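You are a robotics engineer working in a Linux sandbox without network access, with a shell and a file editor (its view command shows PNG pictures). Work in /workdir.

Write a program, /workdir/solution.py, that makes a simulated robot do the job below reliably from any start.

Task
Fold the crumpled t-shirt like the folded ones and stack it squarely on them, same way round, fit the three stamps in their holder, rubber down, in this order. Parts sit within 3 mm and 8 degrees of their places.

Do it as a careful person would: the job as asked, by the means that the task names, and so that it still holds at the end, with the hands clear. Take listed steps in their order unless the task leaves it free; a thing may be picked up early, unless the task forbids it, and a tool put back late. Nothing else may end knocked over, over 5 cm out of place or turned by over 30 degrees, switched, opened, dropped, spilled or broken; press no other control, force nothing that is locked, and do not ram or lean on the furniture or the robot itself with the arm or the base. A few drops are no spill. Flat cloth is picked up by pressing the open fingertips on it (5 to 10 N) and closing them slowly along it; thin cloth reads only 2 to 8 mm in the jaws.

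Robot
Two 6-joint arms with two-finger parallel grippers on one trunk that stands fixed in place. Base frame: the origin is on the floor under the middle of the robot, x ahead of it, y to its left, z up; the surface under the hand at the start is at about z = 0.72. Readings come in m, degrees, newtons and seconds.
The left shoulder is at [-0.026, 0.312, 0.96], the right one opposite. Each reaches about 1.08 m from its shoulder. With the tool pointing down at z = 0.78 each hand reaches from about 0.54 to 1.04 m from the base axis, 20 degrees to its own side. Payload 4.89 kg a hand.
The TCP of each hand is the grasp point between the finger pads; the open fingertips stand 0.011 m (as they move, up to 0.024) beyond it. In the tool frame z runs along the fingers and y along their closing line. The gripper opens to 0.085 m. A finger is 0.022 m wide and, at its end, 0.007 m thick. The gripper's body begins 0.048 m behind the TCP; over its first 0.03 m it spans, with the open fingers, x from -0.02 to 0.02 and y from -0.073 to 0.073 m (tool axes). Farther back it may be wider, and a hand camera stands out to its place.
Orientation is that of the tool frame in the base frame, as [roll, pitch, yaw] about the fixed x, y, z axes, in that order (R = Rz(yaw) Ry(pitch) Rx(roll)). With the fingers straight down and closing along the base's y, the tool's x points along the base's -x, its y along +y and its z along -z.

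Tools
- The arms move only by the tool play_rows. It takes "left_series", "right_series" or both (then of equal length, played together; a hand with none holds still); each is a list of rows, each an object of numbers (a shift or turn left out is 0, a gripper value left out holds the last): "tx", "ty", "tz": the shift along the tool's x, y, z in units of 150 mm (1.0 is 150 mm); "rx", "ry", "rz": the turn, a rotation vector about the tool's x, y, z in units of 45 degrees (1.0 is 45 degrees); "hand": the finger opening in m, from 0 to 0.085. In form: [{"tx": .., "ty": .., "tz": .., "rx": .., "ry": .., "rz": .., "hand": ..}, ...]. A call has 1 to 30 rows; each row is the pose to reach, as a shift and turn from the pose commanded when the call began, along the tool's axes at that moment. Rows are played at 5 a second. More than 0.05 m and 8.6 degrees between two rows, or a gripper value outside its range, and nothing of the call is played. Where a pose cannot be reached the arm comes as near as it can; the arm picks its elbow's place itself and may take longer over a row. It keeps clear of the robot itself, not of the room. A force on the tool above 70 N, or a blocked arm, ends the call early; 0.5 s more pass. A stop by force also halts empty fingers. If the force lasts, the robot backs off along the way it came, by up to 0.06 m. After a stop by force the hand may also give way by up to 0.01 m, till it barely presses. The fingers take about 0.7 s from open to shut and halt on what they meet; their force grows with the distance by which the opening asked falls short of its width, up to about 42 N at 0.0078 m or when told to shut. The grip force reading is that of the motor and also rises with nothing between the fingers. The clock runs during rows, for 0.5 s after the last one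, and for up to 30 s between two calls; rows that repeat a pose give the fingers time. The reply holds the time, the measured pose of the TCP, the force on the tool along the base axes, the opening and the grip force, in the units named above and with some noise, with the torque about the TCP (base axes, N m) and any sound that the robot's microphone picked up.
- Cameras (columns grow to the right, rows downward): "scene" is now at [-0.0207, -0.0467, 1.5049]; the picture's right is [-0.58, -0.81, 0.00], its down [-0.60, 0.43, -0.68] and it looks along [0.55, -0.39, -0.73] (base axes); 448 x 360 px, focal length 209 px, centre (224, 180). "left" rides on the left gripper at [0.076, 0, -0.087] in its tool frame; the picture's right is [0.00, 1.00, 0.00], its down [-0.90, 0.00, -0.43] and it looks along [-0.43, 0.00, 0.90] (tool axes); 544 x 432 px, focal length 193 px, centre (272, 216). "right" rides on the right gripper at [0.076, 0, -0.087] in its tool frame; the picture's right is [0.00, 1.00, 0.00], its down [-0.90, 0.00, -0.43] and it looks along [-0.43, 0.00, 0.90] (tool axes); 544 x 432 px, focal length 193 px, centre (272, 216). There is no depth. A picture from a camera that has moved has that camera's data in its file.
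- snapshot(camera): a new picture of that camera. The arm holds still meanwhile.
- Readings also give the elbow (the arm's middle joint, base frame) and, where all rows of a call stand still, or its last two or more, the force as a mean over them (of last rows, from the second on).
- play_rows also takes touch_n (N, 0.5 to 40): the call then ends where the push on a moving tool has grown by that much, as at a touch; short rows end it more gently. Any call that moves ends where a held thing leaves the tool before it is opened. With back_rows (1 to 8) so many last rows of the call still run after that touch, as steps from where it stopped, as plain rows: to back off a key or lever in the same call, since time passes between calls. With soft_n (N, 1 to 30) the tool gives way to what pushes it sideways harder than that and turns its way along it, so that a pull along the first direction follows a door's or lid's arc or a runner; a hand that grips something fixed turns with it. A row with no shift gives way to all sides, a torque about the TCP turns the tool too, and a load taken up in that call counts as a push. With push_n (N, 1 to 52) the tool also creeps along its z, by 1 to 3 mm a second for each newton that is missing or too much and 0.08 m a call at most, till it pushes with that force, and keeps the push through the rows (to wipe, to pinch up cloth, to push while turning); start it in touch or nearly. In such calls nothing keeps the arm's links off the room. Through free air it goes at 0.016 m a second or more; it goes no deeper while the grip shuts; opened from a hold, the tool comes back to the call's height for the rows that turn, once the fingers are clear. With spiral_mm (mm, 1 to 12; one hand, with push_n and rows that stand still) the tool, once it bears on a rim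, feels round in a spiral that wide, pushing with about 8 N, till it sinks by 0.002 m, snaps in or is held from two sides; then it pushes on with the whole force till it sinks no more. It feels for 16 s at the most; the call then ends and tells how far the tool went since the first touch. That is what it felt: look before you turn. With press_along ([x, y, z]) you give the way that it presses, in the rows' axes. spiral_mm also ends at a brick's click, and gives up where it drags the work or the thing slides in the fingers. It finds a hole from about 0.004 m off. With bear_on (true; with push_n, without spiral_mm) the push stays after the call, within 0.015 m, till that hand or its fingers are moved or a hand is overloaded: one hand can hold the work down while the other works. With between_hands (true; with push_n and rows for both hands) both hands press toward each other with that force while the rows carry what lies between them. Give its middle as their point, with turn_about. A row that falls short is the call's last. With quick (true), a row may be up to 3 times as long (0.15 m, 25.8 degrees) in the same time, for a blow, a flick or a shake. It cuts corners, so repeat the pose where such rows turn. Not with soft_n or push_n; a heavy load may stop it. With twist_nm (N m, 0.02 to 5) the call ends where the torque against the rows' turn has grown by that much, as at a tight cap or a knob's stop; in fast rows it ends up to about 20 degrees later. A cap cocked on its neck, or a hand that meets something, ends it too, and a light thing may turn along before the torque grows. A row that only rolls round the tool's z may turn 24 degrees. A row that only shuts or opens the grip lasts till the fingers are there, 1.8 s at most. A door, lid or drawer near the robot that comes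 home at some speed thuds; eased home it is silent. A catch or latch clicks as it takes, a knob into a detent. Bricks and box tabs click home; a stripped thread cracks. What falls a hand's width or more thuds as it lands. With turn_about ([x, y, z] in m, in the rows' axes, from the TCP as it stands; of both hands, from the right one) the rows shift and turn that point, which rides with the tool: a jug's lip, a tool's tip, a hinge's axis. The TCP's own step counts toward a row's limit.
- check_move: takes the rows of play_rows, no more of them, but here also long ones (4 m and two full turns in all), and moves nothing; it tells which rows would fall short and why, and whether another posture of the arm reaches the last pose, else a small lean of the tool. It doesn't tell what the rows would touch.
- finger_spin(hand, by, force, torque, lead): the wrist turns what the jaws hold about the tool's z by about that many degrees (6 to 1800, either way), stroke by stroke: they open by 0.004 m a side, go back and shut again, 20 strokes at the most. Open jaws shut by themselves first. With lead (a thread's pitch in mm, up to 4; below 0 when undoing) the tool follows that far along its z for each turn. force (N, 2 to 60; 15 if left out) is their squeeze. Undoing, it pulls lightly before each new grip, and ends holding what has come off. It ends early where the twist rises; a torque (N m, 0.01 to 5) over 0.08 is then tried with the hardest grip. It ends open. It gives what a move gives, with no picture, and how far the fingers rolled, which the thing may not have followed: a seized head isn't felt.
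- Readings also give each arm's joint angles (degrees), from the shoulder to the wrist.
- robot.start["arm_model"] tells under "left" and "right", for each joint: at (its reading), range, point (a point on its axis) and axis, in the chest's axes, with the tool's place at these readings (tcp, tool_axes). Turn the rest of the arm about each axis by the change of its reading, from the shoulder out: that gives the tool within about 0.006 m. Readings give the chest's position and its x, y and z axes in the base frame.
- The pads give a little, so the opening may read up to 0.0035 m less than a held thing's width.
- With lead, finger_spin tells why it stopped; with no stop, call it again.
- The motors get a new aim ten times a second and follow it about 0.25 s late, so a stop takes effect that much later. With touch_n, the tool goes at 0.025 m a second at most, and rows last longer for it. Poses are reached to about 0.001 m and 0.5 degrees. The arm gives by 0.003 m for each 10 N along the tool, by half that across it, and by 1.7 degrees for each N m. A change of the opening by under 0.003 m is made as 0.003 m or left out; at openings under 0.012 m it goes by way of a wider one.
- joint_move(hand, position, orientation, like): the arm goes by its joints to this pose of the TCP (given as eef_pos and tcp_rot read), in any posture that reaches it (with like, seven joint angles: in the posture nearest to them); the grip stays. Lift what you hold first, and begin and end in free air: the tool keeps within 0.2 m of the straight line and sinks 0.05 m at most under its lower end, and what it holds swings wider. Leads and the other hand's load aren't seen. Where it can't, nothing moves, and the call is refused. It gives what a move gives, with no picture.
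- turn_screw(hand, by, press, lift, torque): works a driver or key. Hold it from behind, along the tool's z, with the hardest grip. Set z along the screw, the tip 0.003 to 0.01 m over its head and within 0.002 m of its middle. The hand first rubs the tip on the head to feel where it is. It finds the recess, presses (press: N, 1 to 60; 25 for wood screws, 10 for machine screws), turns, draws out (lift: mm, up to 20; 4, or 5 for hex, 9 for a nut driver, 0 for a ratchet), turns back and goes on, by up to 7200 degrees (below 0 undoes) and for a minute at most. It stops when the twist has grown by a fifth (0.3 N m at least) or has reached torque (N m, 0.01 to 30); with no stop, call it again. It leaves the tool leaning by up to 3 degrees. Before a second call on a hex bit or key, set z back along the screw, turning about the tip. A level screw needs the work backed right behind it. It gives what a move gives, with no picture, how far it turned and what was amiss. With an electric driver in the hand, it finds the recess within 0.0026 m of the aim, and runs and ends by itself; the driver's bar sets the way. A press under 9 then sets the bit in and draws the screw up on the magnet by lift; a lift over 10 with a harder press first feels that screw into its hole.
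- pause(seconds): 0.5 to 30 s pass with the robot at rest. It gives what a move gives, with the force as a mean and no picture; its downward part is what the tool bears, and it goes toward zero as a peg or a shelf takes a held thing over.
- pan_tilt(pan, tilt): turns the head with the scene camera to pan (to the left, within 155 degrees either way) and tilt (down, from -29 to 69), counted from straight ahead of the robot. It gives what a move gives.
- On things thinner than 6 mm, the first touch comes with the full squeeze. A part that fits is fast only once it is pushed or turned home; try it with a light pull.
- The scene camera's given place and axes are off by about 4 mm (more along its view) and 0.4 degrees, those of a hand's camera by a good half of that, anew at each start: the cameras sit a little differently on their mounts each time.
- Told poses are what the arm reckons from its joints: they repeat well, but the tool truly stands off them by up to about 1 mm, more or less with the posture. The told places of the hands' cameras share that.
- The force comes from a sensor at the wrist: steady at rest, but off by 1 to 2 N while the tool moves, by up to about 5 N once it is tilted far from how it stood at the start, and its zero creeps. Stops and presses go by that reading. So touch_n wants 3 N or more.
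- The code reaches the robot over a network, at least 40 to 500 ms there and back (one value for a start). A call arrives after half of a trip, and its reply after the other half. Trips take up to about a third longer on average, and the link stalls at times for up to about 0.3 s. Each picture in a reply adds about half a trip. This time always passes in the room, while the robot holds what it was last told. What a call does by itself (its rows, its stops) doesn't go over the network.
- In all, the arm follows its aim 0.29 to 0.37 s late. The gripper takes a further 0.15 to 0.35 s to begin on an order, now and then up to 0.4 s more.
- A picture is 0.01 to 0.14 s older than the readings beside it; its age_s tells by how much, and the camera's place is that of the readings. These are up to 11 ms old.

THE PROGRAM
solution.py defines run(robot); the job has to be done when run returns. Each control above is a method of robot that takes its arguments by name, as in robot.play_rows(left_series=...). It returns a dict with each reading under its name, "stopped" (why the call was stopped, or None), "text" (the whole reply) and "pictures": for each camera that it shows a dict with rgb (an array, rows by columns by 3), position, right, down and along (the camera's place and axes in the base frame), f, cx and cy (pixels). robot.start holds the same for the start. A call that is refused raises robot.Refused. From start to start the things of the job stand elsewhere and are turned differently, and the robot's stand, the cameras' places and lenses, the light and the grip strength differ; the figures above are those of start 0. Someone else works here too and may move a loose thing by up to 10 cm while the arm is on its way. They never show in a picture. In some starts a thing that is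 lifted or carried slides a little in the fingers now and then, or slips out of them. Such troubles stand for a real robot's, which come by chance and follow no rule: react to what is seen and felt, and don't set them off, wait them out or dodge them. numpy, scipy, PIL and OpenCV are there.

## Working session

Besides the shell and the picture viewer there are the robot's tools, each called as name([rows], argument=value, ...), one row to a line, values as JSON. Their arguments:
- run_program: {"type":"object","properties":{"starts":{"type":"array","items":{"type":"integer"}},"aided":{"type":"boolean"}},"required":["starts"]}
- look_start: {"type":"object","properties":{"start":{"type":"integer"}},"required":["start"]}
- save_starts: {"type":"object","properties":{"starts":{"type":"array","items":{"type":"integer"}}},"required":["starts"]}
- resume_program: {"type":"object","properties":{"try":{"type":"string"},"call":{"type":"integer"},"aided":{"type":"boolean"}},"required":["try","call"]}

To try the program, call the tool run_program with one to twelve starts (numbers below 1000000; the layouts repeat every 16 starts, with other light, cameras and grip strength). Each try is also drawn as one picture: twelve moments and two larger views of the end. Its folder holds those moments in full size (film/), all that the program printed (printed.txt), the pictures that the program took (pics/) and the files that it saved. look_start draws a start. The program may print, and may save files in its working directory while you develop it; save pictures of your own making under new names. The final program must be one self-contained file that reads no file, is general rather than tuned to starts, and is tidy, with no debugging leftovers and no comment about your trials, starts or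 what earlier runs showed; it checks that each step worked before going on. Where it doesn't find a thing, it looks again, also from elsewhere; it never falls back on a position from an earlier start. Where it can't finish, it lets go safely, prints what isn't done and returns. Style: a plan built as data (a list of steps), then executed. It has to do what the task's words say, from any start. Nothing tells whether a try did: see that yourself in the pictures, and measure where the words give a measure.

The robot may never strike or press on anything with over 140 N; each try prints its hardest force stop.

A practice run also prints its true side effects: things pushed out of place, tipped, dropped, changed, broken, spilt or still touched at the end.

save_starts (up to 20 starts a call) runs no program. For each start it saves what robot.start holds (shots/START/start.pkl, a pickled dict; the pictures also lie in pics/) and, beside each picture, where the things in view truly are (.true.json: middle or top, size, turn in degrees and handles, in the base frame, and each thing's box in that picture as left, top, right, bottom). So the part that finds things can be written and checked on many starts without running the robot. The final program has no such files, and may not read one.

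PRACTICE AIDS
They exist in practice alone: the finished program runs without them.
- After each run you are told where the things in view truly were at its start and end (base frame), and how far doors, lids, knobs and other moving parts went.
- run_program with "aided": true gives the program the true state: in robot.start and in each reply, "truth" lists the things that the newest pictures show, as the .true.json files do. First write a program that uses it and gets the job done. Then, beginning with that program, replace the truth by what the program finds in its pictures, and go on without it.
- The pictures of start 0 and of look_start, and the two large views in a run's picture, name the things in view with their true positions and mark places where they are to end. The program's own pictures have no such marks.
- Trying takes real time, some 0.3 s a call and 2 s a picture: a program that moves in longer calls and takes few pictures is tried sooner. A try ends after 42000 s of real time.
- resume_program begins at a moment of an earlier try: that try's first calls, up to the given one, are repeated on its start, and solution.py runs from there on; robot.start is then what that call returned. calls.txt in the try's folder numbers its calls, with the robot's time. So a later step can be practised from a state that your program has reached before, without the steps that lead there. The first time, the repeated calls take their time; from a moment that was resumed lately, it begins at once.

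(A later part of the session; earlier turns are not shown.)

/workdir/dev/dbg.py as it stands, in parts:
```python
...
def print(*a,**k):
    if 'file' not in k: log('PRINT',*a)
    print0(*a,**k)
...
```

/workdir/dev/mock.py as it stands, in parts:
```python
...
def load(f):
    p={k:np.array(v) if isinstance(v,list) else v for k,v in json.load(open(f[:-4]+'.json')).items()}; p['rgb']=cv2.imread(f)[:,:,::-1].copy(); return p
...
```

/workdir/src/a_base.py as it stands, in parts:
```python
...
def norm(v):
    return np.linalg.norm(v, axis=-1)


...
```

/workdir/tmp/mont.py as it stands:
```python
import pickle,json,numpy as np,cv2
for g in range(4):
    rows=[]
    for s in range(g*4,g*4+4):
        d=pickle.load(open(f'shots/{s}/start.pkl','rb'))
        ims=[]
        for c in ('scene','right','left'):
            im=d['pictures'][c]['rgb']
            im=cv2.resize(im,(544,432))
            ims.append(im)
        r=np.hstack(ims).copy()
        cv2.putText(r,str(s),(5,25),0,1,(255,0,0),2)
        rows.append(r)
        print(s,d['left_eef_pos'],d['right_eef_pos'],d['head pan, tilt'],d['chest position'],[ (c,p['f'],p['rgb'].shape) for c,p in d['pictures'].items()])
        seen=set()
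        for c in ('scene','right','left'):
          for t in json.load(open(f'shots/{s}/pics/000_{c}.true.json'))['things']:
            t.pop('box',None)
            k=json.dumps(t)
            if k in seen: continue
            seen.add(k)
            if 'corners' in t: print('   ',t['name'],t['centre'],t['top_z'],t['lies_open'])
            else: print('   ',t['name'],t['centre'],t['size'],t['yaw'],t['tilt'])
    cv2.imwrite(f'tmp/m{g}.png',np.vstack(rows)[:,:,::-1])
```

```bash
cd /workdir && grep -n -E 'stamp|set_down|touch_down|grip|PRINT|release|let_go' runs/032_start163/log.txt | sed -n '1,400p' | cut -c1-230 | sed -n '25,110p'; ls runs/032_start163/*.png | tail -60 | xargs -n1 basename | tr '\n' ' '; cat dev/mont.py; cat tmp/mockall33.txt
```

```text
167:122 snap left find_stamp-look_closely
168:  # find_stamp agreed_place [0.5672, -0.0672, 0.0131] from [[0.5653, -0.0673, 0.0097], [0.569, -0.0672, 0.0166]] cpu 0.0
169:  # stamp_way lowest_path [ 0.567 -0.067] [ 0.586 -0.136] [ 0.654 -0.154] 0.747 {'square': [array([ 0.657, -0.077])], 'round': [array([ 0.567, -0.07 ])], 'oblong': [array([ 0.571, -0.224])]} cpu 0.0
170:  # stamp_way best_way 0.092 lfar@3.0:92,lself@2.0:158 {'left': ([0.57, -0.07, 0.76, -29.99], [0.65, -0.15, 0.76, -29.83, 0.0, 0.0])} cpu 0.4
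171:123 grip_stamp left=10 right=10 real 8 t 333.2  l [0.5666, -0.0677, 0.8022] F[-0.8, -0.5, 0.9] g0.0624/0.1 r [0.0202, -0.77, 1.1998] F[0.2, -0.3, 0.4] g0.0/24.1
172:124 snap left move_stamp-grip_stamp
173:125 grip_stamp left=3 real 4 t 334.9  l [0.5667, -0.0669, 0.779] F[-0.8, -0.7, 0.6] g0.0624/0.1
174:126 grip_stamp left=5 touch=7 real 4 t 336.8  l [0.5677, -0.067, 0.7572] F[-0.1, -0.7, 0.6] g0.0624/0.0
175:127 grip_stamp left=1 real 4 t 338.4  l [0.5676, -0.067, 0.7573] F[-0.4, -0.7, 1.0] g0.0484/29.6
177:129 touch_down left=10 touch=5 real 3 t 341.9 STOP 1 (left hand): the held thing left the tool l [0.6532, -0.1562, 0.7813] F[-0.7, -1.1, 0.0] g0.0384/0.1
179:PRINT fit the round stamp: it slipped out of the fingers
180:131 release left=5 real 5 t 346.4  l [0.5674, -0.0678, 0.8929] F[-0.8, -0.9, -0.3] g0.0583/0.1
182:133 snap left find_stamp-look
184:135 snap right find_stamp-look_closely
186:137 snap right find_stamp-look_closely
187:  # find_stamp agreed_place [0.6564, -0.1559, 0.0093] from [[0.6553, -0.1543, 0.0117], [0.6575, -0.1575, 0.0069]] cpu 0.0
188:  # stamp_way lowest_path [ 0.656 -0.156] [ 0.654 -0.248] [ 0.652 -0.34 ] 0.747 {'square': [array([ 0.657, -0.077])], 'round': [array([ 0.659, -0.158])], 'oblong': [array([ 0.571, -0.223])]} cpu 0.0
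189:  # stamp_way best_way 0.099 rtall@1.5:99,rroll@3.0:225 {'right': ([0.66, -0.16, 0.77, 45.01], [0.65, -0.34, 0.76, 45.17, 0.0, 0.0])} cpu 0.3
190:138 grip_stamp left=6 right=6 real 5 t 358.7  l [0.0198, 0.7698, 1.2001] F[-0.7, -0.9, -0.2] g0.0852/0.1 r [0.6563, -0.1562, 0.8181] F[0.7, -0.3, 0.6] g0.0624/0.0
191:139 snap right move_stamp-grip_stamp
192:140 grip_stamp right=3 real 3 t 360.4  r [0.6562, -0.1562, 0.7951] F[0.8, -0.7, 0.5] g0.0624/0.1
193:141 grip_stamp right=5 touch=7 real 4 t 362.3  r [0.6564, -0.1562, 0.7737] F[0.9, -0.5, 0.7] g0.0624/0.0
194:142 grip_stamp right=1 real 3 t 363.9  r [0.6563, -0.1562, 0.7738] F[0.0, -0.4, 0.8] g0.048/28.8
196:PRINT fit the round stamp: a move ended early (stopped in row 6 (right hand): the held thing left the tool; the commanded pose is now the measured one)
197:144 release right=5 real 6 t 368.2  r [0.6554, -0.2384, 0.8805] F[-0.2, -0.9, -0.3] g0.0583/0.0
199:146 snap left find_stamp-look
201:148 snap right find_stamp-look_closely
203:150 snap right find_stamp-look_closely
204:  # find_stamp agreed_place [0.6597, -0.2278, -0.2663] from [[0.6583, -0.2258, -0.2603], [0.6611, -0.2297, -0.2723]] cpu 0.0
205:  # stamp_way lowest_path [ 0.66  -0.228] [ 0.656 -0.284] [ 0.652 -0.34 ] 0.747 {'square': [array([ 0.654, -0.074])], 'round': [array([ 0.661, -0.235])], 'oblong': [array([ 0.569, -0.222])]} cpu 0.0
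206:  # stamp_way best_way 0.113 rtall@0.0:113,rself@1.0:272 {'right': ([0.66, -0.23, 0.77, -0.27], [0.65, -0.34, 0.76, 0.17, 0.0, 0.0])} cpu 0.2
207:151 grip_stamp left=8 right=8 real 7 t 383.7  l [0.0202, 0.7707, 1.1996] F[-0.2, -0.8, -0.2] g0.0852/0.1 r [0.6602, -0.2276, 0.818] F[0.3, -0.5, 0.9] g0.0624/0.2
208:152 snap right move_stamp-grip_stamp
209:153 grip_stamp right=3 real 4 t 385.4  r [0.6596, -0.2273, 0.7952] F[-0.1, -0.4, 0.8] g0.0624/0.0
210:154 grip_stamp right=5 touch=7 real 4 t 387.3  r [0.6595, -0.2282, 0.773] F[0.5, -0.7, 0.0] g0.0624/0.0
211:155 grip_stamp right=1 real 4 t 388.7  r [0.66, -0.2274, 0.7736] F[0.9, 2.8, 1.7] g0.0516/34.0
212:PRINT fit the round stamp: the fingers do not hold the round stamp squarely
213:156 let_go right=2 real 5 t 389.9  r [0.6602, -0.2286, 0.7791] F[0.7, -0.1, -0.8] g0.0516/33.6
214:157 release right=5 real 8 t 392.5  r [0.6598, -0.2283, 0.869] F[1.1, -0.5, 0.2] g0.072/0.0
216:159 snap right find_stamp-look
218:161 snap right find_stamp-look_closely
220:163 snap right find_stamp-look_closely
221:  # find_stamp agreed_place [0.6593, -0.2277, -0.2551] from [[0.6608, -0.2295, -0.2726], [0.6578, -0.2258, -0.2376]] cpu 0.0
222:  # stamp_way lowest_path [ 0.659 -0.228] [ 0.656 -0.284] [ 0.652 -0.34 ] 0.747 {'square': [array([ 0.656, -0.073])], 'round': [array([ 0.661, -0.232])], 'oblong': [array([ 0.57 , -0.223])]} cpu 0.0
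223:  # stamp_way best_way 0.113 rtall@0.0:113,rself@1.0:272 {'right': ([0.66, -0.23, 0.77, -0.26], [0.65, -0.34, 0.76, 0.17, 0.0, 0.0])} cpu 0.4
224:164 grip_stamp left=8 right=8 real 8 t 403.3  l [0.02, 0.7698, 1.1996] F[-0.4, -1.2, -0.1] g0.0852/0.1 r [0.6591, -0.2269, 0.8175] F[-0.1, -0.6, 0.4] g0.0619/0.1
225:165 snap right move_stamp-grip_stamp
226:166 grip_stamp right=3 real 3 t 404.9  r [0.6595, -0.2282, 0.795] F[0.1, -0.3, 0.3] g0.0619/0.1
227:167 grip_stamp right=5 touch=7 real 5 t 406.8  r [0.6592, -0.2282, 0.7731] F[-0.1, -1.1, 1.4] g0.0619/0.0
228:168 grip_stamp right=1 real 4 t 408.4  r [0.6594, -0.2273, 0.7738] F[0.6, 2.2, 2.4] g0.0512/33.7
229:PRINT fit the round stamp: the fingers do not hold the round stamp squarely
230:169 let_go right=2 real 4 t 409.6  r [0.6593, -0.2282, 0.7783] F[-0.2, -0.6, -1.0] g0.0512/33.8
231:170 release right=5 real 7 t 412.0  r [0.6591, -0.2283, 0.8683] F[-0.1, -0.9, 0.5] g0.072/0.1
233:172 snap right find_stamp-look
235:174 snap right find_stamp-look_closely
237:176 snap right find_stamp-look_closely
238:  # find_stamp agreed_place [0.6577, -0.2278, -0.2615] from [[0.6591, -0.2296, -0.2653], [0.6563, -0.2259, -0.2576]] cpu 0.0
239:  # stamp_way lowest_path [ 0.658 -0.228] [ 0.655 -0.284] [ 0.652 -0.34 ] 0.747 {'square': [array([ 0.656, -0.074])], 'round': [array([ 0.659, -0.232])], 'oblong': [array([ 0.57 , -0.223])]} cpu 0.0
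240:  # stamp_way best_way 0.115 rtall@0.0:115,rself@1.0:271 {'right': ([0.66, -0.23, 0.77, -0.26], [0.65, -0.34, 0.76, 0.17, 0.0, 0.0])} cpu 0.3
241:177 grip_stamp left=8 right=8 real 6 t 422.8  l [0.0198, 0.7698, 1.1997] F[-0.6, -0.6, 0.7] g0.0852/0.0 r [0.658, -0.2278, 0.8186] F[0.2, -0.4, 0.9] g0.0619/0.0
242:178 snap right move_stamp-grip_stamp
243:179 grip_stamp right=3 real 4 t 424.5  r [0.658, -0.2277, 0.7949] F[0.3, -1.0, 0.4] g0.0619/0.1
244:180 grip_stamp right=5 touch=7 real 5 t 426.4  r [0.6574, -0.2276, 0.7731] F[-0.1, -0.8, 0.5] g0.0619/0.0
245:181 grip_stamp right=1 real 4 t 428.0  r [0.6571, -0.2271, 0.7739] F[0.3, 1.4, 1.7] g0.0516/33.4
246:PRINT fit the round stamp: the fingers do not hold the round stamp squarely
247:182 let_go right=2 real 5 t 429.2  r [0.6581, -0.2282, 0.7785] F[0.4, 0.4, -0.1] g0.0516/33.9
248:183 release right=5 real 6 t 431.6  r [0.6579, -0.2284, 0.8686] F[0.0, -1.4, 0.5] g0.072/0.0
250:185 snap right find_stamp-look
252:187 snap right find_stamp-look_closely
254:189 snap right find_stamp-look_closely
255:  # find_stamp agreed_place [0.6577, -0.2277, -0.2817] from [[0.659, -0.2295, -0.285], [0.6565, -0.2259, -0.2785]] cpu 0.0
256:  # stamp_way lowest_path [ 0.658 -0.228] [ 0.655 -0.284] [ 0.652 -0.34 ] 0.747 {'square': [array([ 0.656, -0.074])], 'round': [array([ 0.66 , -0.232])], 'oblong': [array([ 0.57 , -0.223])]} cpu 0.0
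257:  # stamp_way best_way 0.115 rtall@0.0:115,rself@1.0:271 {'right': ([0.66, -0.23, 0.77, -0.28], [0.65, -0.34, 0.76, 0.17, 0.0, 0.0])} cpu 0.3
258:190 grip_stamp left=8 right=8 real 8 t 442.3  l [0.0199, 0.7698, 1.1998] F[-0.7, -0.9, -0.1] g0.0852/0.1 r [0.6574, -0.2272, 0.8183] F[0.2, -0.4, 0.8] g0.0619/0.0
259:191 snap right move_stamp-grip_stamp
260:192 grip_stamp right=3 real 4 t 444.0  r [0.6581, -0.2278, 0.7944] F[0.3, -1.2, 0.6] g0.0619/0.1
261:193 grip_stamp right=5 touch=7 real 6 t 445.9  r [0.6576, -0.2279, 0.7738] F[0.4, -0.2, 0.2] g0.0619/0.1
262:194 grip_stamp right=1 real 5 t 447.3  r [0.6577, -0.2272, 0.7741] F[0.6, 1.9, 1.9] g0.0516/33.6
263:PRINT fit the round stamp: the fingers do not hold the round stamp squarely
264:195 let_go right=2 real 5 t 448.5  r [0.6576, -0.2287, 0.7787] F[0.4, -0.4, -0.4] g0.0516/33.7
265:196 release right=5 real 9 t 451.1  r [0.658, -0.2284, 0.8691] F[0.3, -1.3, 0.3] g0.072/0.1
267:198 snap right find_stamp-look
269:200 snap right find_stamp-look_closely
271:202 snap right find_stamp-look_closely
272:  # find_stamp agreed_place [0.6575, -0.2277, -0.2751] from [[0.6587, -0.2295, -0.2922], [0.6563, -0.2259, -0.2581]] cpu 0.0
273:  # stamp_way lowest_path [ 0.657 -0.228] [ 0.655 -0.284] [ 0.652 -0.34 ] 0.747 {'square': [array([ 0.656, -0.073])], 'round': [array([ 0.659, -0.232])], 'oblong': [array([ 0.57 , -0.223])]} cpu 0.0
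s092_left_stack_seen-look.png s094_left_find_holder-look.png s096_left_find_holder-look_closely.png s098_left_find_holder-look_closely.png s100_left_find_stamp-look.png s102_right_find_stamp-look_closely.png s104_right_find_stamp-look_closely.png s106_right_move_stamp-grip_stamp.png s118_left_find_stamp-look.png s120_left_find_stamp-look_closely.png s122_left_find_stamp-look_closely.png s124_left_move_stamp-grip_stamp.png s133_left_find_stamp-look.png s135_right_find_stamp-look_closely.png s137_right_find_stamp-look_closely.png s139_right_move_stamp-grip_stamp.png s146_left_find_stamp-look.png s148_right_find_stamp-look_closely.png s150_right_find_stamp-look_closely.png s152_right_move_stamp-grip_stamp.png s159_right_find_stamp-look.png s161_right_find_stamp-look_closely.png s163_right_find_stamp-look_closely.png s165_right_move_stamp-grip_stamp.png s172_right_find_stamp-look.png s174_right_find_stamp-look_closely.png s176_right_find_stamp-look_closely.png s178_right_move_stamp-grip_stamp.png s185_right_find_stamp-look.png s187_right_find_stamp-look_closely.png s189_right_find_stamp-look_closely.png s191_right_move_stamp-grip_stamp.png s198_right_find_stamp-look.png s200_right_find_stamp-look_closely.png s202_right_find_stamp-look_closely.png s204_right_move_stamp-grip_stamp.png s211_right_find_stamp-look.png s213_right_find_stamp-look_closely.png s215_right_find_stamp-look_closely.png s217_right_move_stamp-grip_stamp.png s224_right_find_stamp-look.png s226_right_find_stamp-look_closely.png s228_right_find_stamp-look_closely.png s230_right_move_stamp-grip_stamp.png s237_right_find_stamp-look.png s239_right_find_stamp-look_closely.png s241_right_find_stamp-look_closely.png s243_right_move_stamp-grip_stamp.png s250_left_find_stamp-look.png s252_right_find_stamp-look_closely.png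 s254_right_find_stamp-look_closely.png s256_right_move_stamp-grip_stamp.png s267_right_find_stamp-look.png s269_right_find_stamp-look_closely.png s271_right_find_stamp-look_closely.png s273_right_move_stamp-grip_stamp.png s281_right_find_stamp-look.png s283_right_find_stamp-look_closely.png s285_right_find_stamp-look_closely.png s287_right_move_stamp-grip_stamp.png import sys,cv2,numpy as np,os
# usage: mont.py out cols scale files...
out,cols,sc=sys.argv[1],int(sys.argv[2]),float(sys.argv[3])
ims=[]
for f in sys.argv[4:]:
    im=cv2.imread(f)
    if not ims: W,H=int(im.shape[1]*sc),int(im.shape[0]*sc)
    k=min(W/im.shape[1],H/im.shape[0])
    im=cv2.resize(im,(min(W,round(im.shape[1]*k)),min(H,round(im.shape[0]*k))),interpolation=cv2.INTER_CUBIC if k>1 else cv2.INTER_AREA)
    im=cv2.copyMakeBorder(im,0,H-im.shape[0],0,W-im.shape[1],0)
    p=f.split('/'); lab=(p[1][:3]+' ' if p[0]=='runs' else '')+os.path.basename(f)[:-4]
    cv2.putText(im,lab,(3,14),0,.5,(0,0,0),3); cv2.putText(im,lab,(3,14),0,.5,(0,255,255),1); ims.append(im)
while len(ims)%cols: ims.append(ims[0]*0)
cv2.imwrite(out,np.vstack([np.hstack(ims[i:i+cols]) for i in range(0,len(ims),cols)]))
```

```bash
cd /workdir && R=runs/032_start163 && python dev/mont.py tmp/a.png 3 1.0 $R/s135_right*.png $R/s148_right*.png $R/s150_right*.png $R/s281_right*.png $R/s283_right*.png $R/s287_right*.png && ls $R/film | head -20 && tail -22 $R/log.txt | cut -c1-200; grep -l 'left the tool\|slipped\|shifted' runs/*/log.txt | wc -l; grep -H 'PRINT.*stamp' runs/*/log.txt | cut -c1-170 | sed 's/(stopped.*): //' | uniq -c | head -60
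```

```text
00_0s.png
01_51s.png
02_79s.png
03_103s.png
04_135s.png
05_176s.png
06_222s.png
07_280s.png
08_348s.png
09_410s.png
10_508s.png
11_627s.png
282 look_closely left=6 right=6 real 5 t 593.0  l [0.0202, 0.7698, 1.1999] F[-1.0, -0.9, 0.8] g0.0852/0.1 r [0.5515, -0.235, 0.867] F[-0.3, -0.4, 0.5] g0.0852/0.0
283 snap right find_stamp-look_closely
284 look_closely left=12 right=12 real 10 t 596.5  l [0.0195, 0.7708, 1.1997] F[-0.5, -0.4, 0.8] g0.0852/0.1 r [0.551, -0.3867, 0.8658] F[0.1, -0.3, 0.2] g0.0852/0.0
285 snap right find_stamp-look_closely
  # find_stamp agreed_place [0.5524, -0.3093, 0.9102] from [[0.5536, -0.3108, 0.9169], [0.5513, -0.3078, 0.9035]] cpu 0.0
  # stamp_way lowest_path [ 0.552 -0.309] [ 0.603 -0.269] [ 0.654 -0.229] 0.747 {'square': [array([ 0.656, -0.074])], 'round': [array([ 0.659, -0.232])], 'oblong': [array([ 0.551, -0.311])]} cpu 0.0
  # stamp_way best_way 0.117 rtall@5.0:117,rnear@0.0:224 {'right': ([0.55, -0.31, 0.76, 0.91], [0.65, -0.23, 0.76, 0.17, 0.0, 0.0])} cpu 0.1
286 grip_stamp left=8 right=8 real 8 t 599.4  l [0.0197, 0.7698, 1.1998] F[-0.9, -1.0, 0.5] g0.0852/0.2 r [0.5519, -0.3089, 0.8056] F[0.0, -1.6, 0.7] g0.0439/0.1
287 snap right move_stamp-grip_stamp
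288 grip_stamp right=3 real 4 t 601.1  r [0.553, -0.3093, 0.7808] F[-0.1, -0.5, 0.2] g0.0439/0.0
289 grip_stamp right=5 touch=7 real 7 t 603.0  r [0.5522, -0.3092, 0.7596] F[0.1, -0.6, 0.2] g0.0439/0.0
290 grip_stamp right=1 real 7 t 604.6  r [0.5522, -0.3092, 0.7596] F[0.0, -0.7, 0.4] g0.03/29.4
291 carry right=6 real 10 t 606.6  r [0.6547, -0.2291, 0.7813] F[-0.8, -0.9, 0.3] g0.03/29.8
292 touch_down right=9 touch=5 real 8 t 608.7 STOP 7 (right hand): touch r [0.6554, -0.2291, 0.7683] F[1.4, -0.2, 0.5] g0.03/29.6
293 set_down right=2 push_=12 spira=7 real 26 t 614.7 STOP 2 (right hand): it sank and bears again, or is held from two sides r [0.6556, -0.231, 0.7656] F[-0.4, 0.2, 0.2] g0.03/29.3
      ['the right tool went since the first touch: [0.0005, -0.0019, 0.0002]']
294 release right=5 real 7 t 617.1  r [0.6558, -0.2319, 0.8554] F[0.2, -1.3, -0.1] g0.0439/0.1
295 pressed_home right=6 real 8 t 620.1  r [0.6542, -0.2286, 0.7935] F[0.0, -1.2, 0.9] g0.0/24.0
296 touch_down right=8 touch=8 real 9 t 622.4 STOP 8 (right hand): touch r [0.6542, -0.2293, 0.7817] F[1.2, -0.5, 1.3] g0.0/23.5
297 pressed_home right=3 real 5 t 623.8  r [0.6549, -0.2284, 0.8314] F[0.2, -0.9, 0.5] g0.0/23.7
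298  left=12 right=12 real 11 t 627.0  l [0.02, 0.7699, 1.1999] F[-0.7, -0.9, 0.9] g0.0852/0.0 r [0.0196, -0.7697, 1.1984] F[0.1, -0.6, 0.6] g0.0/24.2
PRINT Not done: fit the round stamp
12
      1 runs/011_start13/log.txt:PRINT fit the square stamp: the square stamp is not where it was seen
      1 runs/019_start15/log.txt:PRINT fit the square stamp: a move ended early the held thing left the tool; the commanded pose is now the measure
      2 runs/021_start38/log.txt:PRINT make room to fold: the square stamp is not in view
      1 runs/021_start63/log.txt:PRINT make room to fold: the square stamp is not where it was seen
      1 runs/022_start70/log.txt:PRINT make room to fold: the stamp does not go down into its place
      1 runs/022_start73/log.txt:PRINT make room to fold: the oblong stamp is not where it was seen
      1 runs/026_start89/log.txt:PRINT fit the oblong stamp: a move ended early the held thing left the tool; the commanded pose is now the measure
      1 runs/026_start90/log.txt:PRINT fit the round stamp: the round stamp is not where it was seen
      1 runs/027_start102/log.txt:PRINT fit the oblong stamp: the oblong stamp is not where it was seen
      1 runs/028_start97/log.txt:PRINT fit the square stamp: the square stamp is not where it was seen
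      1 runs/028_start97/log.txt:PRINT fit the oblong stamp: the oblong stamp does not sit in its pocket
      5 runs/028_start97/log.txt:PRINT fit the oblong stamp: the oblong stamp is not where it was seen
      1 runs/028_start97/log.txt:PRINT Not done: fit the oblong stamp
      1 runs/029_start102/log.txt:PRINT fit the square stamp: the square stamp does not sit in its pocket
      4 runs/029_start102/log.txt:PRINT fit the square stamp: the square stamp is not in view
      1 runs/029_start102/log.txt:PRINT fit the round stamp: a move ended early the held thing left the tool; the commanded pose is now the measure
      1 runs/029_start102/log.txt:PRINT fit the oblong stamp: the oblong stamp does not sit in its pocket
      1 runs/029_start121/log.txt:PRINT fit the square stamp: the square stamp does not sit in its pocket
      5 runs/029_start121/log.txt:PRINT fit the square stamp: the square stamp is not in view
      1 runs/029_start121/log.txt:PRINT fit the round stamp: the round stamp is not where it was seen
      1 runs/029_start121/log.txt:PRINT fit the oblong stamp: the oblong stamp does not sit in its pocket
      1 runs/029_start121/log.txt:PRINT fit the oblong stamp: a move ended early the held thing left the tool; the commanded pose is now the measur
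      1 runs/029_start121/log.txt:PRINT fit the oblong stamp: the oblong stamp does not sit in its pocket
      3 runs/029_start121/log.txt:PRINT fit the oblong stamp: the oblong stamp is not in view
      1 runs/029_start121/log.txt:PRINT Not done: fit the square stamp; fit the oblong stamp
      1 runs/029_start15/log.txt:PRINT fit the square stamp: the square stamp is not where it was seen
      1 runs/029_start15/log.txt:PRINT fit the oblong stamp: the oblong stamp does not sit in its pocket
      1 runs/029_start92/log.txt:PRINT fit the square stamp: the square stamp is not where it was seen
      1 runs/029_start92/log.txt:PRINT fit the round stamp: the round stamp does not sit in its pocket
      1 runs/029_start92/log.txt:PRINT fit the oblong stamp: the oblong stamp does not sit in its pocket
      1 runs/029_start92/log.txt:PRINT fit the oblong stamp: the fingers do not hold the oblong stamp squarely
      1 runs/029_start97/log.txt:PRINT fit the square stamp: the square stamp does not sit in its pocket
      1 runs/029_start97/log.txt:PRINT fit the round stamp: the round stamp does not sit in its pocket
      1 runs/029_start97/log.txt:PRINT fit the oblong stamp: the oblong stamp does not sit in its pocket
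      1 runs/029_start99/log.txt:PRINT fit the square stamp: the square stamp does not sit in its pocket
      1 runs/029_start99/log.txt:PRINT fit the square stamp: the square stamp is not where it was seen
      1 runs/029_start99/log.txt:PRINT fit the round stamp: the round stamp does not sit in its pocket
      1 runs/029_start99/log.txt:PRINT fit the oblong stamp: the oblong stamp does not sit in its pocket
      1 runs/030_start112/log.txt:PRINT fit the square stamp: the square stamp is not where it was seen
      1 runs/031_start146/log.txt:PRINT fit the square stamp: the square stamp is not where it was seen
      1 runs/032_start160/log.txt:PRINT fit the square stamp: a move ended early the held thing left the tool; the commanded pose is now the measu
      1 runs/032_start161/log.txt:PRINT fit the oblong stamp: the oblong stamp is not where it was seen
      1 runs/032_start163/log.txt:PRINT fit the round stamp: it slipped out of the fingers
      1 runs/032_start163/log.txt:PRINT fit the round stamp: a move ended early the held thing left the tool; the commanded pose is now the measur
      8 runs/032_start163/log.txt:PRINT fit the round stamp: the fingers do not hold the round stamp squarely
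      1 runs/032_start163/log.txt:PRINT fit the oblong stamp: the oblong stamp does not sit in its pocket
      1 runs/032_start163/log.txt:PRINT Not done: fit the round stamp
      1 runs/032_start169/log.txt:PRINT fit the square stamp: the square stamp is not where it was seen
      1 runs/032_start170/log.txt:PRINT fit the square stamp: the stamp has shifted in the fingers
      1 runs/032_start172/log.txt:PRINT fit the square stamp: the square stamp is not where it was seen
      1 runs/032_start174/log.txt:PRINT fit the oblong stamp: the fingers do not hold the oblong stamp squarely
      1 runs/032_start175/log.txt:PRINT fit the square stamp: the square stamp is not where it was seen
```

View /workdir/tmp/a.png

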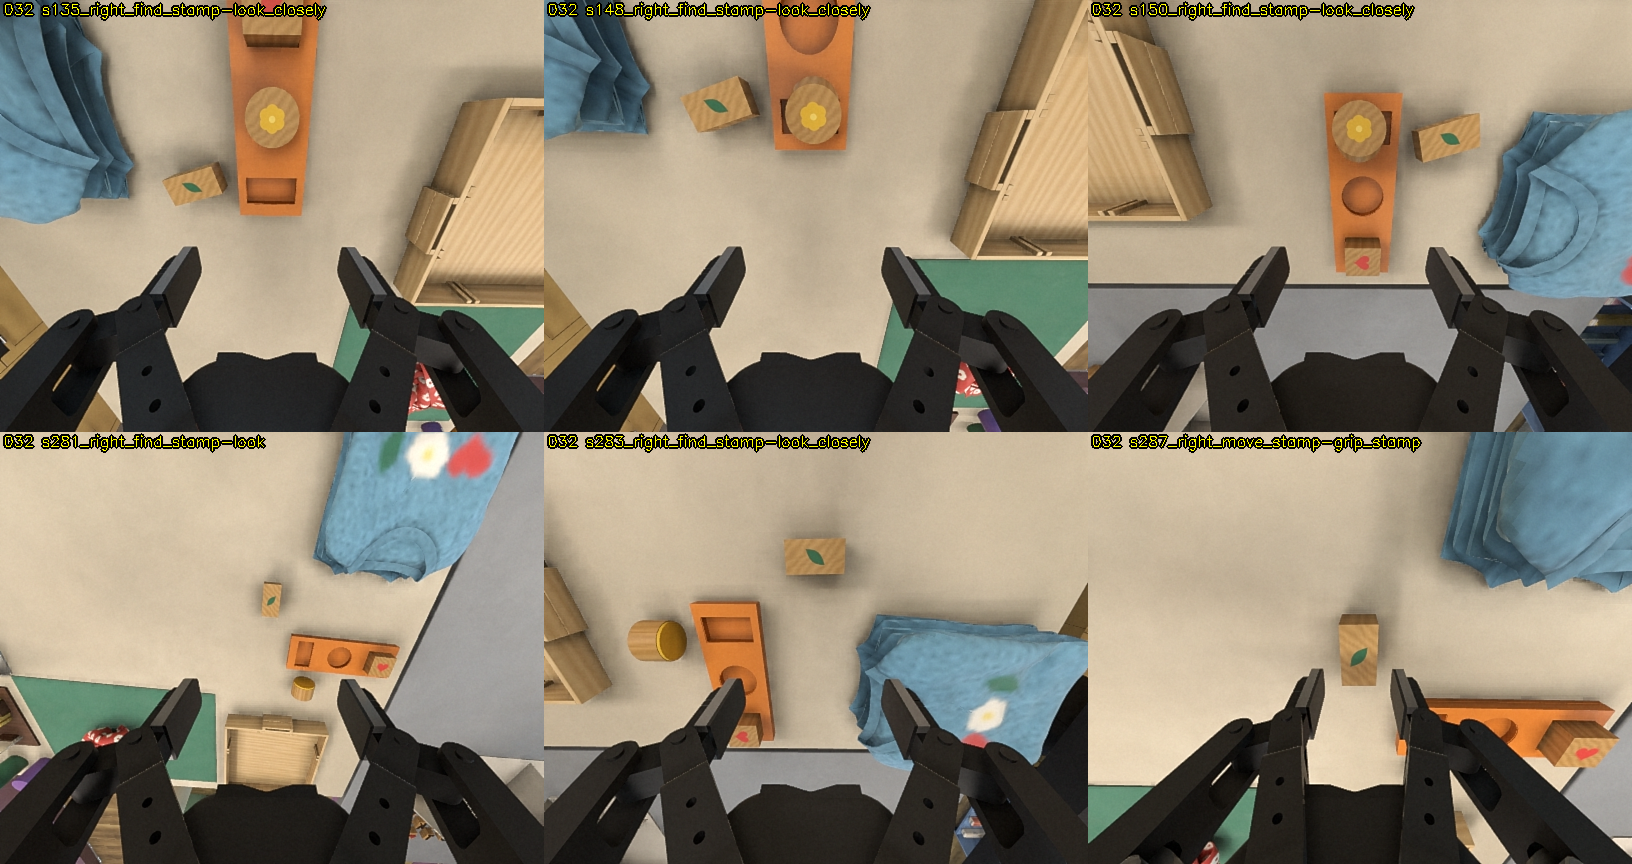

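```bash
cd /workdir && cat > tmp/hm.py <<'E'
import glob,json,numpy as np,os
for d in sorted(glob.glob('runs/0*')):
    fs=sorted(glob.glob(d+'/true*.json'))
    if not fs: continue
    c=[]
    for f in fs:
        t=json.load(open(f))
        for k,v in t.items():
            if 'holder' in k and 'stamp' in k or k=='stamp holder': c.append(v.get('centre',v.get('top'))[:2])
    if c:
        c=np.array(c); m=np.linalg.norm(c-c[0],axis=1).max()
        if m>0.0005: print(d,len(c),m)
t=json.load(open(sorted(glob.glob('runs/029_start102/true*.json'))[-1]))
for k,v in t.items(): print(k,{a:b for a,b in v.items() if a not in('name','box')})
E
python tmp/hm.py | cut -c1-420; head -5 runs/032_start170/calls.txt; grep -n -i 'leant\|stop' runs/032_start170/calls.txt | head -5; cat tmp/mockall33.txt
```

```text
blue t-shirt {'centre': [0.852, -0.318, 0.755], 'corners': [[0.762, -0.246, 0.722], [0.791, -0.384, 0.722], [0.953, -0.377, 0.731], [0.914, -0.222, 0.721]], 'top_z': 0.838, 'own_corners': [[0.816, -0.346, 0.723], [0.854, -0.331, 0.721], [0.928, -0.357, 0.721], [0.783, -0.24, 0.721]], 'lies_open': 0.21, 'neck': [0.891, -0.279, 0.726]}
square stamp {'centre': [0.482, 0.445, 0.742], 'size': [0.044, 0.044, 0.032], 'yaw': -45.0, 'tilt': 0, 'foot_top_z': [0.726, 0.758]}
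round stamp {'centre': [0.537, 0.389, 0.742], 'size': [0.048, 0.048, 0.032], 'yaw': -29.0, 'tilt': 0, 'foot_top_z': [0.726, 0.758]}
oblong stamp {'centre': [0.526, 0.565, 0.736], 'size': [0.03, 0.056, 0.032], 'yaw': -45.0, 'tilt': 0, 'foot_top_z': [0.72, 0.752]}
gift crate {'centre': [0.845, 0.548, 0.741], 'size': [0.248, 0.291, 0.042], 'yaw': 135.0, 'tilt': 0, 'foot_top_z': [0.72, 0.762]}
folded blue t-shirt {'centre': [0.339, 0.203, 0.751], 'size': [0.189, 0.229, 0.021], 'yaw': -44.0, 'tilt': 0, 'foot_top_z': [0.741, 0.762]}
red towel {'centre': [1.117, 0.26, 0.745], 'corners': [[1.055, 0.342, 0.742], [1.01, 0.305, 0.745], [1.254, 0.193, 0.727], [1.245, 0.241, 0.727]], 'top_z': 0.783, 'own_corners': [[1.143, 0.276, 0.724], [1.044, 0.279, 0.724], [1.162, 0.198, 0.759], [1.25, 0.208, 0.724]], 'lies_open': 0.23}
forme leaflet {'centre': [0.429, 1.016, 0.853], 'size': [0.42, 0.193, 0.265], 'yaw': 135.0, 'tilt': 0, 'foot_top_z': [0.72, 0.985]}
wood letter y block {'centre': [0.644, 1.058, 0.732], 'size': [0.028, 0.042, 0.023], 'yaw': 131.0, 'tilt': 0, 'foot_top_z': [0.72, 0.743]}
1 3.4 s play_rows
2 3.5 s snapshot
3 3.7 s snapshot
4 5.1 s pan_tilt
5 5.3 s snapshot
```

```bash
cd /workdir && for f in dev/e2[0-4].py; do echo "== $f"; head -30 $f | cut -c1-170; done; cat dev/mock.py | cut -c1-200
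```

```text
== dev/e20.py

CAP=120; REDOS=1
def laid(work): seen(work,'laid',work.pile,PILE_Z)
def patted(work): seen(work,'pats',work.pile,PILE_Z); peek(work)
def again(work):
    log('AGAIN'); global CAP; CAP=min(CAP,(time.time()-T0)/60+32); spread_shirt(work)
names=[s.name for s in PLAN]
PLAN.insert(names.index('check the stack'),Step('see2',patted,needs='stack the shirt on the pile',attempts=1))
PLAN.insert(names.index('square it up'),Step('see1',laid,needs='stack the shirt on the pile',attempts=1))
PLAN.append(Step('again',again,needs='check the stack',attempts=3))
== dev/e21.py

CAP=125; REDOS=1
def laid(work): seen(work,'laid',work.pile,PILE_Z)
def patted(work): seen(work,'pats',work.pile,PILE_Z); peek(work)
names=[s.name for s in PLAN]
PLAN.insert(names.index('check the stack'),Step('see2',patted,needs='stack the shirt on the pile',attempts=1))
PLAN.insert(names.index('square it up'),Step('see1',laid,needs='stack the shirt on the pile',attempts=1))
Cloth.collar_aside=traced(Cloth.collar_aside,lambda r,*a:'%.3f'%r)
== dev/e22.py

# stamps only; the first go at each stamp is aimed beside its pocket
CAP=60
PLAN[:]=[s for s in PLAN if 'stamp' in s.name or s.name in ('survey the tables','measure the holder','take the hands clear')]
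move0=move_stamp; MISSED=set(); RNG=np.random.default_rng()
def move_stamp(work,stamp,place,views,spot,floor):
    if floor==POCKET_Z and stamp.name not in MISSED:
        MISSED.add(stamp.name); off=turned(vec(RNG.choice([-1,1])*RNG.uniform(.011,.03),RNG.uniform(-.006,.006)),work.holder[2]); spot=spot+off; log('MISS',stamp.name,off
    log('TRUE',SPY.true.get(stamp.name+' stamp'),'to',spot,floor)
    return move0(work,stamp,place,views,spot,floor)
== dev/e23.py

CAP=135; REDOS=1
def laid(work): seen(work,'laid',work.pile,PILE_Z)
def patted(work): seen(work,'pats',work.pile,PILE_Z)
def strokes(work,spots,yaw,h):
    track=[pose(spot,PILE_Z+height,yaw) for spot in spots for height in (0.072,0.04,h,0.072)]
    way=best_way(work.room,tracks_at([track[-1],*track],work.pile))
    work.travel({hand:poses[0] for hand,poses in way.poses.items()},dict.fromkeys(way.poses,0.0))
    for i in range(len(spots)):
        g=dict.fromkeys(way.poses,0.0)
        work.move(*legs_of(way.poses,GENTLE,4*i,4*i+1,g),grip_leg(way.poses,0.0),*legs_of(way.poses,.12,4*i+1,4*i+2),*legs_of(way.poses,.05,4*i+2,4*i+3))
        work.move(grip_leg(way.poses,OPEN),*legs_of(way.poses,GENTLE,4*i+3,4*i+4))
def across(work): strokes(work,[(-.18,0),(-.125,0),(-.075,0)],0,.02); seen(work,'across',work.pile,PILE_Z)
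def along(work): strokes(work,[(-.14,0),(-.14,.05),(-.14,-.05)],90,.02); seen(work,'along',work.pile,PILE_Z)
def both(work):
    for f in (across,along)[::1 if SPY.layout() in (0,1,10) else -1]: f(work)
    peek(work)
names=[s.name for s in PLAN]
PLAN.insert(names.index('check the stack'),Step('strokes',both,needs='stack the shirt on the pile',attempts=1))
PLAN.insert(names.index('check the stack'),Step('see2',patted,needs='stack the shirt on the pile',attempts=1))
PLAN.insert(names.index('square it up'),Step('see1',laid,needs='stack the shirt on the pile',attempts=1))
Cloth.collar_aside=traced(Cloth.collar_aside,lambda r,*a:'%.3f'%r)
== dev/e24.py

CAP=110; REDOS=1; OVERHANG=.006
def laid(work): seen(work,'laid',work.pile,PILE_Z)
def patted(work): seen(work,'pats',work.pile,PILE_Z)
def tucked(work): seen(work,'tuck',work.pile,PILE_Z); peek(work)
names=[s.name for s in PLAN]
PLAN.insert(names.index('check the stack'),Step('see3',tucked,needs='stack the shirt on the pile',attempts=1))
PLAN.insert(names.index('tuck in its sides'),Step('see2',patted,needs='stack the shirt on the pile',attempts=1))
PLAN.insert(names.index('square it up'),Step('see1',laid,needs='stack the shirt on the pile',attempts=1))
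Cloth.collar_aside=traced(Cloth.collar_aside,lambda r,*a:'%.3f'%r)
doubled0=doubled_sides; FORCED=set()
def doubled_sides(cloth,place):
    real=doubled0(cloth,place)
    if where(1)!='by_combing' and 'by_combing' not in where(2): return real or ([1] if not FORCED and short(cloth,place) else [])
    FORCED.add(1); log('  # doubled',real,short(cloth,place)); return real or short(cloth,place)
def short(cloth,place):
    y=unplaced(cloth.outline,place)[:,1]; return [s for s in (1,-1) if (s*y).max()<.215]
# kinematic mock with a scripted shirt. usage: mock.py layout
import sys,pickle,json,os,glob
L=int(sys.argv[1]); os.makedirs(f'/workdir/tmp/mock{L}',exist_ok=True); os.chdir(f'/workdir/tmp/mock{L}')
exec(compile(open('/workdir/solution.py').read(),'/workdir/solution.py','exec'))
def load(f):
    p={k:np.array(v) if isinstance(v,list) else v for k,v in json.load(open(f[:-4]+'.json')).items()}; p['rgb']=cv2.imread(f)[:,:,::-1].copy(); return p
SV=sorted(glob.glob(f'/workdir/runs/009_start{L}/s*sv*.png')); VIEWS=[View(load(f),ROOM_GRID,TABLE_Z,None if 'scene' in f else .085) for f in SV]
Room0=Room; ROOM=Room0(VIEWS); Room=lambda v:ROOM
T={}
for f in glob.glob(f'/workdir/shots/{L}/pics/*.true.json'):
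    for t in json.load(open(f))['things']:
        if not(t['name'].startswith('folded') and t['centre'][2]<.74): T[t['name']]=t
for f in glob.glob(f'/workdir/runs/009_start{L}/true*.json'): T.update(json.load(open(f)))
t=T.get('folded blue t-shirt') if L!=6 else dict(centre=[.35,.2],yaw=-45); PC=vec(*t['centre'][:2],t['yaw']+90); PILE=vec(*placed(vec(.107,0),PC),PC[2])
HOLD=vec(*ROOM.middle(ROOM.holders[0]),PC[2]); ST={s.name:vec(*T[s.name+' stamp']['centre'][:2],T[s.name+' stamp']['yaw']+90) if s.name+' stamp' in T else vec(*placed(vec(-.1,s.pocket[1]),HOLD),20) fo
hp=load(glob.glob('/workdir/runs/007_start2/s*heap*.png')[0]); c=vec(*HEAPS[2]); HEAP=Cloth(View(hp,Grid(c-.2,c+.2,.002),.728,.085)).outline-c
o=T['blue t-shirt']; full=lambda a,b:pattern(a,b)[0]
SH=dict(poly=HEAP,place=vec(*HEAPS[L],bearing(vec(*o['own_corners'][3][:2])-HEAPS[L])-bearing(hp['own'][3,:2]-c)),pr=None,n=0)
class Mock:
    class Refused(Exception): pass
    def __init__(s):
        s.start=pickle.load(open(f'/workdir/shots/{L}/start.pkl','rb')); s.st=dict(s.start); s.st['text']=''; s.st['t']=0; s.start['truth']=list(T.values()); s.held=None
    def pan_tilt(s,**k): return dict(s.st)
    def snapshot(s,camera):
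        if camera=='scene': return dict(pictures=s.start['pictures'],text='')
        R=Rotation.from_euler('xyz',s.st[camera+'_tcp_rot'],degrees=True).as_matrix()
        p=dict(position=s.st[camera+'_eef_pos']+R@[.076,0,-.087],right=R@[0,1,0],down=R@[-.9025,0,-.4307],along=R@[-.4307,0,.9025],f=192.7,cx=272,cy=216)
        im=np.full((432,544,3),(200,186,156),np.uint8)
        def fill(q,z,col): cv2.fillPoly(im,[(np.stack(project(p,q,z),-1).clip(-2000,2000)*16).round().astype('i4')],col,cv2.LINE_AA,4)
        def pr(pl,z):
            for y,r,col in ((.049,.02,(220,70,70)),(0,.024,(240,240,230)),(-.049,.014,(50,130,90))): fill(placed(circle(2*r)[0]+(0,y),pl),z,col)
        B=(105,146,158); fill(placed(PACKET[0],PILE),.758,B); pr(vec(*placed(vec(-.138,0),PILE),PILE[2]),.758)
        z=SH.get('z',.728); fill(placed(SH['poly'],SH['place']),z,B)
        if SH['pr'] is not None: pr(vec(*placed(vec(*SH['pr'][:2]),SH['place']),SH['place'][2]+SH['pr'][2]),z)
        if z>.77: cv2.polylines(im,[(np.stack(project(p,placed(COLLAR_SEAM,SH['place']),z),-1)*16).round().astype('i4')],False,(90,125,136),1,cv2.LINE_AA,4)
        fill(placed(rectangle(*HOLDER_SIZE)[0],HOLD),RIM_Z,(230,140,68))
        for st in STAMPS: fill(placed(st.shape[0]+st.pocket,HOLD),RIM_Z,(190,116,56))
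        for st,col in zip(STAMPS,((220,80,70),(230,205,70),(70,130,95))): fill(placed(st.shape[0],ST[st.name]),.752,(205,160,100)); fill(placed(circle(.014)[0],ST[st.name]),.752,col)
        p['rgb']=im; return dict(pictures={camera:p},text='')
    def play_rows(s,**k):
        a=Arms(s); a.readings=s.st; R0={h:Rotation.from_euler('xyz',s.st[h+'_tcp_rot'],degrees=True) for h in HANDS}; p0={h:vec(*s.st[h+'_eef_pos']) for h in HANDS}
        hs=[h for h in HANDS if h+'_series' in k]; n=len(k[hs[0]+'_series']); assert n<=30; s.st['t']=round(s.st['t']+n*.2+1,1); w=where(1)
        for i in range(n):
            for h in hs:
                v=np.array([[0]*6]+[list(r.values())[:6] for r in k[h+'_series']]); d=v[i+1]-v[i]; q=3 if k.get('quick') else 1
                assert (Rotation.from_rotvec(v[i,3:]*45,degrees=True).inv()*Rotation.from_rotvec(v[i+1,3:]*45,degrees=True)).magnitude()<.15*q and norm(d[:3])*.15<=.05*q,(d,q)
                s.st[h+'_eef_pos']=(p0[h]+R0[h].apply(v[i+1,:3]*.15*(.2 if w=='pull_taut' else .6 if 'touch_n' in k and w!='grip_stamp' else 1))).round(4).tolist(); s.st[h+'_tcp_rot']=(R0[h]*Rotation.
                if 'hand' in k[h+'_series'][i]: s.st[h+'_finger_gap']=max(.004,k[h+'_series'][i]['hand']+.009*(w=='grip_stamp'))
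                s.st[h+'_grasp_force']=15; p=a.pose(h); st=posture(h,p).stretch
                if arm_margin(ROOM,h,p)<-.008: log('WARN margin',h,i,p,arm_margin(ROOM,h,p),arm_margin(None,h,p))
                if st>.815 or st<.16 or abs(roll(h,p))>168: log('WARN',h,i,p,st,roll(h,p))
            ap=arms_apart(a.pose('left'),a.pose('right'))
            if ap<-.005: log('WARN apart',i,ap)
        return dict(s.st)
RNG=np.random.default_rng(int(os.environ.get('SEED',0))+100*L); NOISE=float(os.environ.get('NOISE',0))
rel0=Worker.release
def release(w,*a,**k):
    who=where(4); P=w.way.poses
    if 'nudge' in who: return rel0(w,*a,**k)
    P=w.way.poses; E=np.array([p[-1] for p in P.values()]); S=np.array([p[max(-len(p),-1-4*BETWEEN)] for p in P.values()]); d=unit((E-S).mean(0)[:2]); m=E[:,:2].mean(0); ang=bearing(d)
    F0=np.array([p[0] for p in P.values()]); FU=(E[norm(F0[:,:2]-SH['place'][:2]).argmin(),:2]-m)@turned(d,90)>0
    if 'draw_out' in who: SH.update(poly=np.array([(.02,.01),(-.15,.07),(-.47,.08),(-.46,-.08),(-.15,-.04),(.02,-.01)]),place=vec(*m,ang),pr=(-.23,.01,-90),z=.728)
    elif 'by_ends' in who: SH.update(poly=np.vstack([[(-.105,0)],OPEN_SIDE[5:],np.multiply(OPEN_SIDE[:4:-1],(1,-1))]),place=vec(*(m+.11*d),ang),pr=(-.14,0,0) if FU else None)
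    elif 'lay_flat' in who:
        e=RNG.uniform(-1,1,3)*NOISE; d=turned(d,7*e[2]); m=m+.008*e[:2]
        SH.update(poly=FLAT[0],place=vec(*(m+.069*d),bearing(d)) if 'shoulders' in where(5) else vec(*(m-.395*d),bearing(d)+180),pr=None,n=0)
    elif 'fold_side' in who: SH['n']+=len(P); SH.update(poly=[0,full(SLANTED_SIDE,OPEN_SIDE),full(FOLDED_SIDE,OPEN_SIDE),full(FOLDED_SIDE,SLANTED_SIDE),STRIP[0],STRIP[0]][SH['n']])
    elif 'fold_across' in who: SH.update(poly=DOUBLED[0],pr=None)
    elif 'turn_over' in who:
        on=E[0,2]>.785; d=unit(list(P.values())[0][-1,:2]-list(P.values())[0][-3,:2]); SH.update(place=vec(*(m+.062*d),bearing(d)),z=.777 if on else .728,pr=(-.144,0,0) if on else None)
    elif 'off_pile' in who: pass
    elif 'stack_shirt' in who: e=RNG.uniform(-1,1)*NOISE*.03; SH.update(poly=PACKET[0],place=vec(*placed(vec(0,e),PILE),PILE[2]+e*280),z=.782,pr=(-.144,0,0))
    elif 'square_up' in who: SH.update(place=PILE)
    elif 'turn_onto' in who: SH.update(poly=PACKET[0],place=PILE,z=.782,pr=(-.144,0,0))
    elif 'set_down' in who: n=min(ST,key=lambda k:norm(ST[k][:2]-F0[0,:2])); ST[n]=vec(*E[0,:2],ST[n][2]+E[0,3]-F0[0,3]); log('MOVED',n,F0[0,:2],E[0,:2])
    elif 'nudge' in who: pass
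    elif 'vcarry' in who: SH.update(place=PILE,z=.777)
    elif 'carry_to' in who: SH.update(place=PILE,z=.777)
    rel0(w,*a,**k)
Worker.release=release
t=time.time(); run(Mock()); print0('time',time.time()-t)
```

```bash
cd /workdir && cat > tmp/tip.py <<'E'
import glob,json,numpy as np,os
for d in sorted(glob.glob('runs/029*')+glob.glob('runs/028_start97')):
    for f in sorted(glob.glob(d+'/true*.json')):
        t=json.load(open(f)); n=f[-8:-5]
        for k,v in t.items():
            if 'stamp' in k and v.get('tilt',0)>30:
                p=glob.glob(d+'/s%s_*.png'%n)
                print(p[0] if p else f,k,v['centre'],v['yaw'],v['tilt'])
E
python tmp/tip.py | awk 'NR%4==1' | head -50; cat tmp/mockall33.txt
```

```text
runs/029_start121/s437_left_find_stamp-look.png oblong stamp [0.605, 0.623, 0.746] 90.0 63
runs/029_start121/s445_left_find_stamp-look.png oblong stamp [0.605, 0.623, 0.746] 90.0 63
runs/029_start121/s453_left_find_stamp-look_closely.png oblong stamp [0.605, 0.623, 0.746] 90.0 63
runs/029_start121/s461_left_find_stamp-look.png oblong stamp [0.605, 0.623, 0.746] 90.0 63
runs/029_start121/s469_left_find_stamp-look.png oblong stamp [0.605, 0.623, 0.746] 90.0 63
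runs/029_start121/s477_left_find_stamp-look.png oblong stamp [0.605, 0.623, 0.746] 90.0 63
runs/029_start121/s485_left_find_stamp-look_closely.png oblong stamp [0.605, 0.623, 0.746] 90.0 63
runs/029_start121/s493_left_find_stamp-look.png oblong stamp [0.605, 0.623, 0.746] 90.0 63
runs/029_start121/s501_left_find_stamp-look.png oblong stamp [0.605, 0.623, 0.746] 90.0 63
runs/029_start121/s509_left_find_stamp-look.png oblong stamp [0.605, 0.623, 0.746] 90.0 63
runs/029_start121/s517_left_find_stamp-look.png oblong stamp [0.605, 0.623, 0.746] 90.0 63
runs/029_start121/s525_left_find_stamp-look_closely.png oblong stamp [0.605, 0.623, 0.746] 90.0 63
runs/029_start121/s533_left_find_stamp-look.png oblong stamp [0.605, 0.623, 0.746] 90.0 63
runs/029_start121/s541_left_find_stamp-look.png oblong stamp [0.605, 0.623, 0.746] 90.0 63
```

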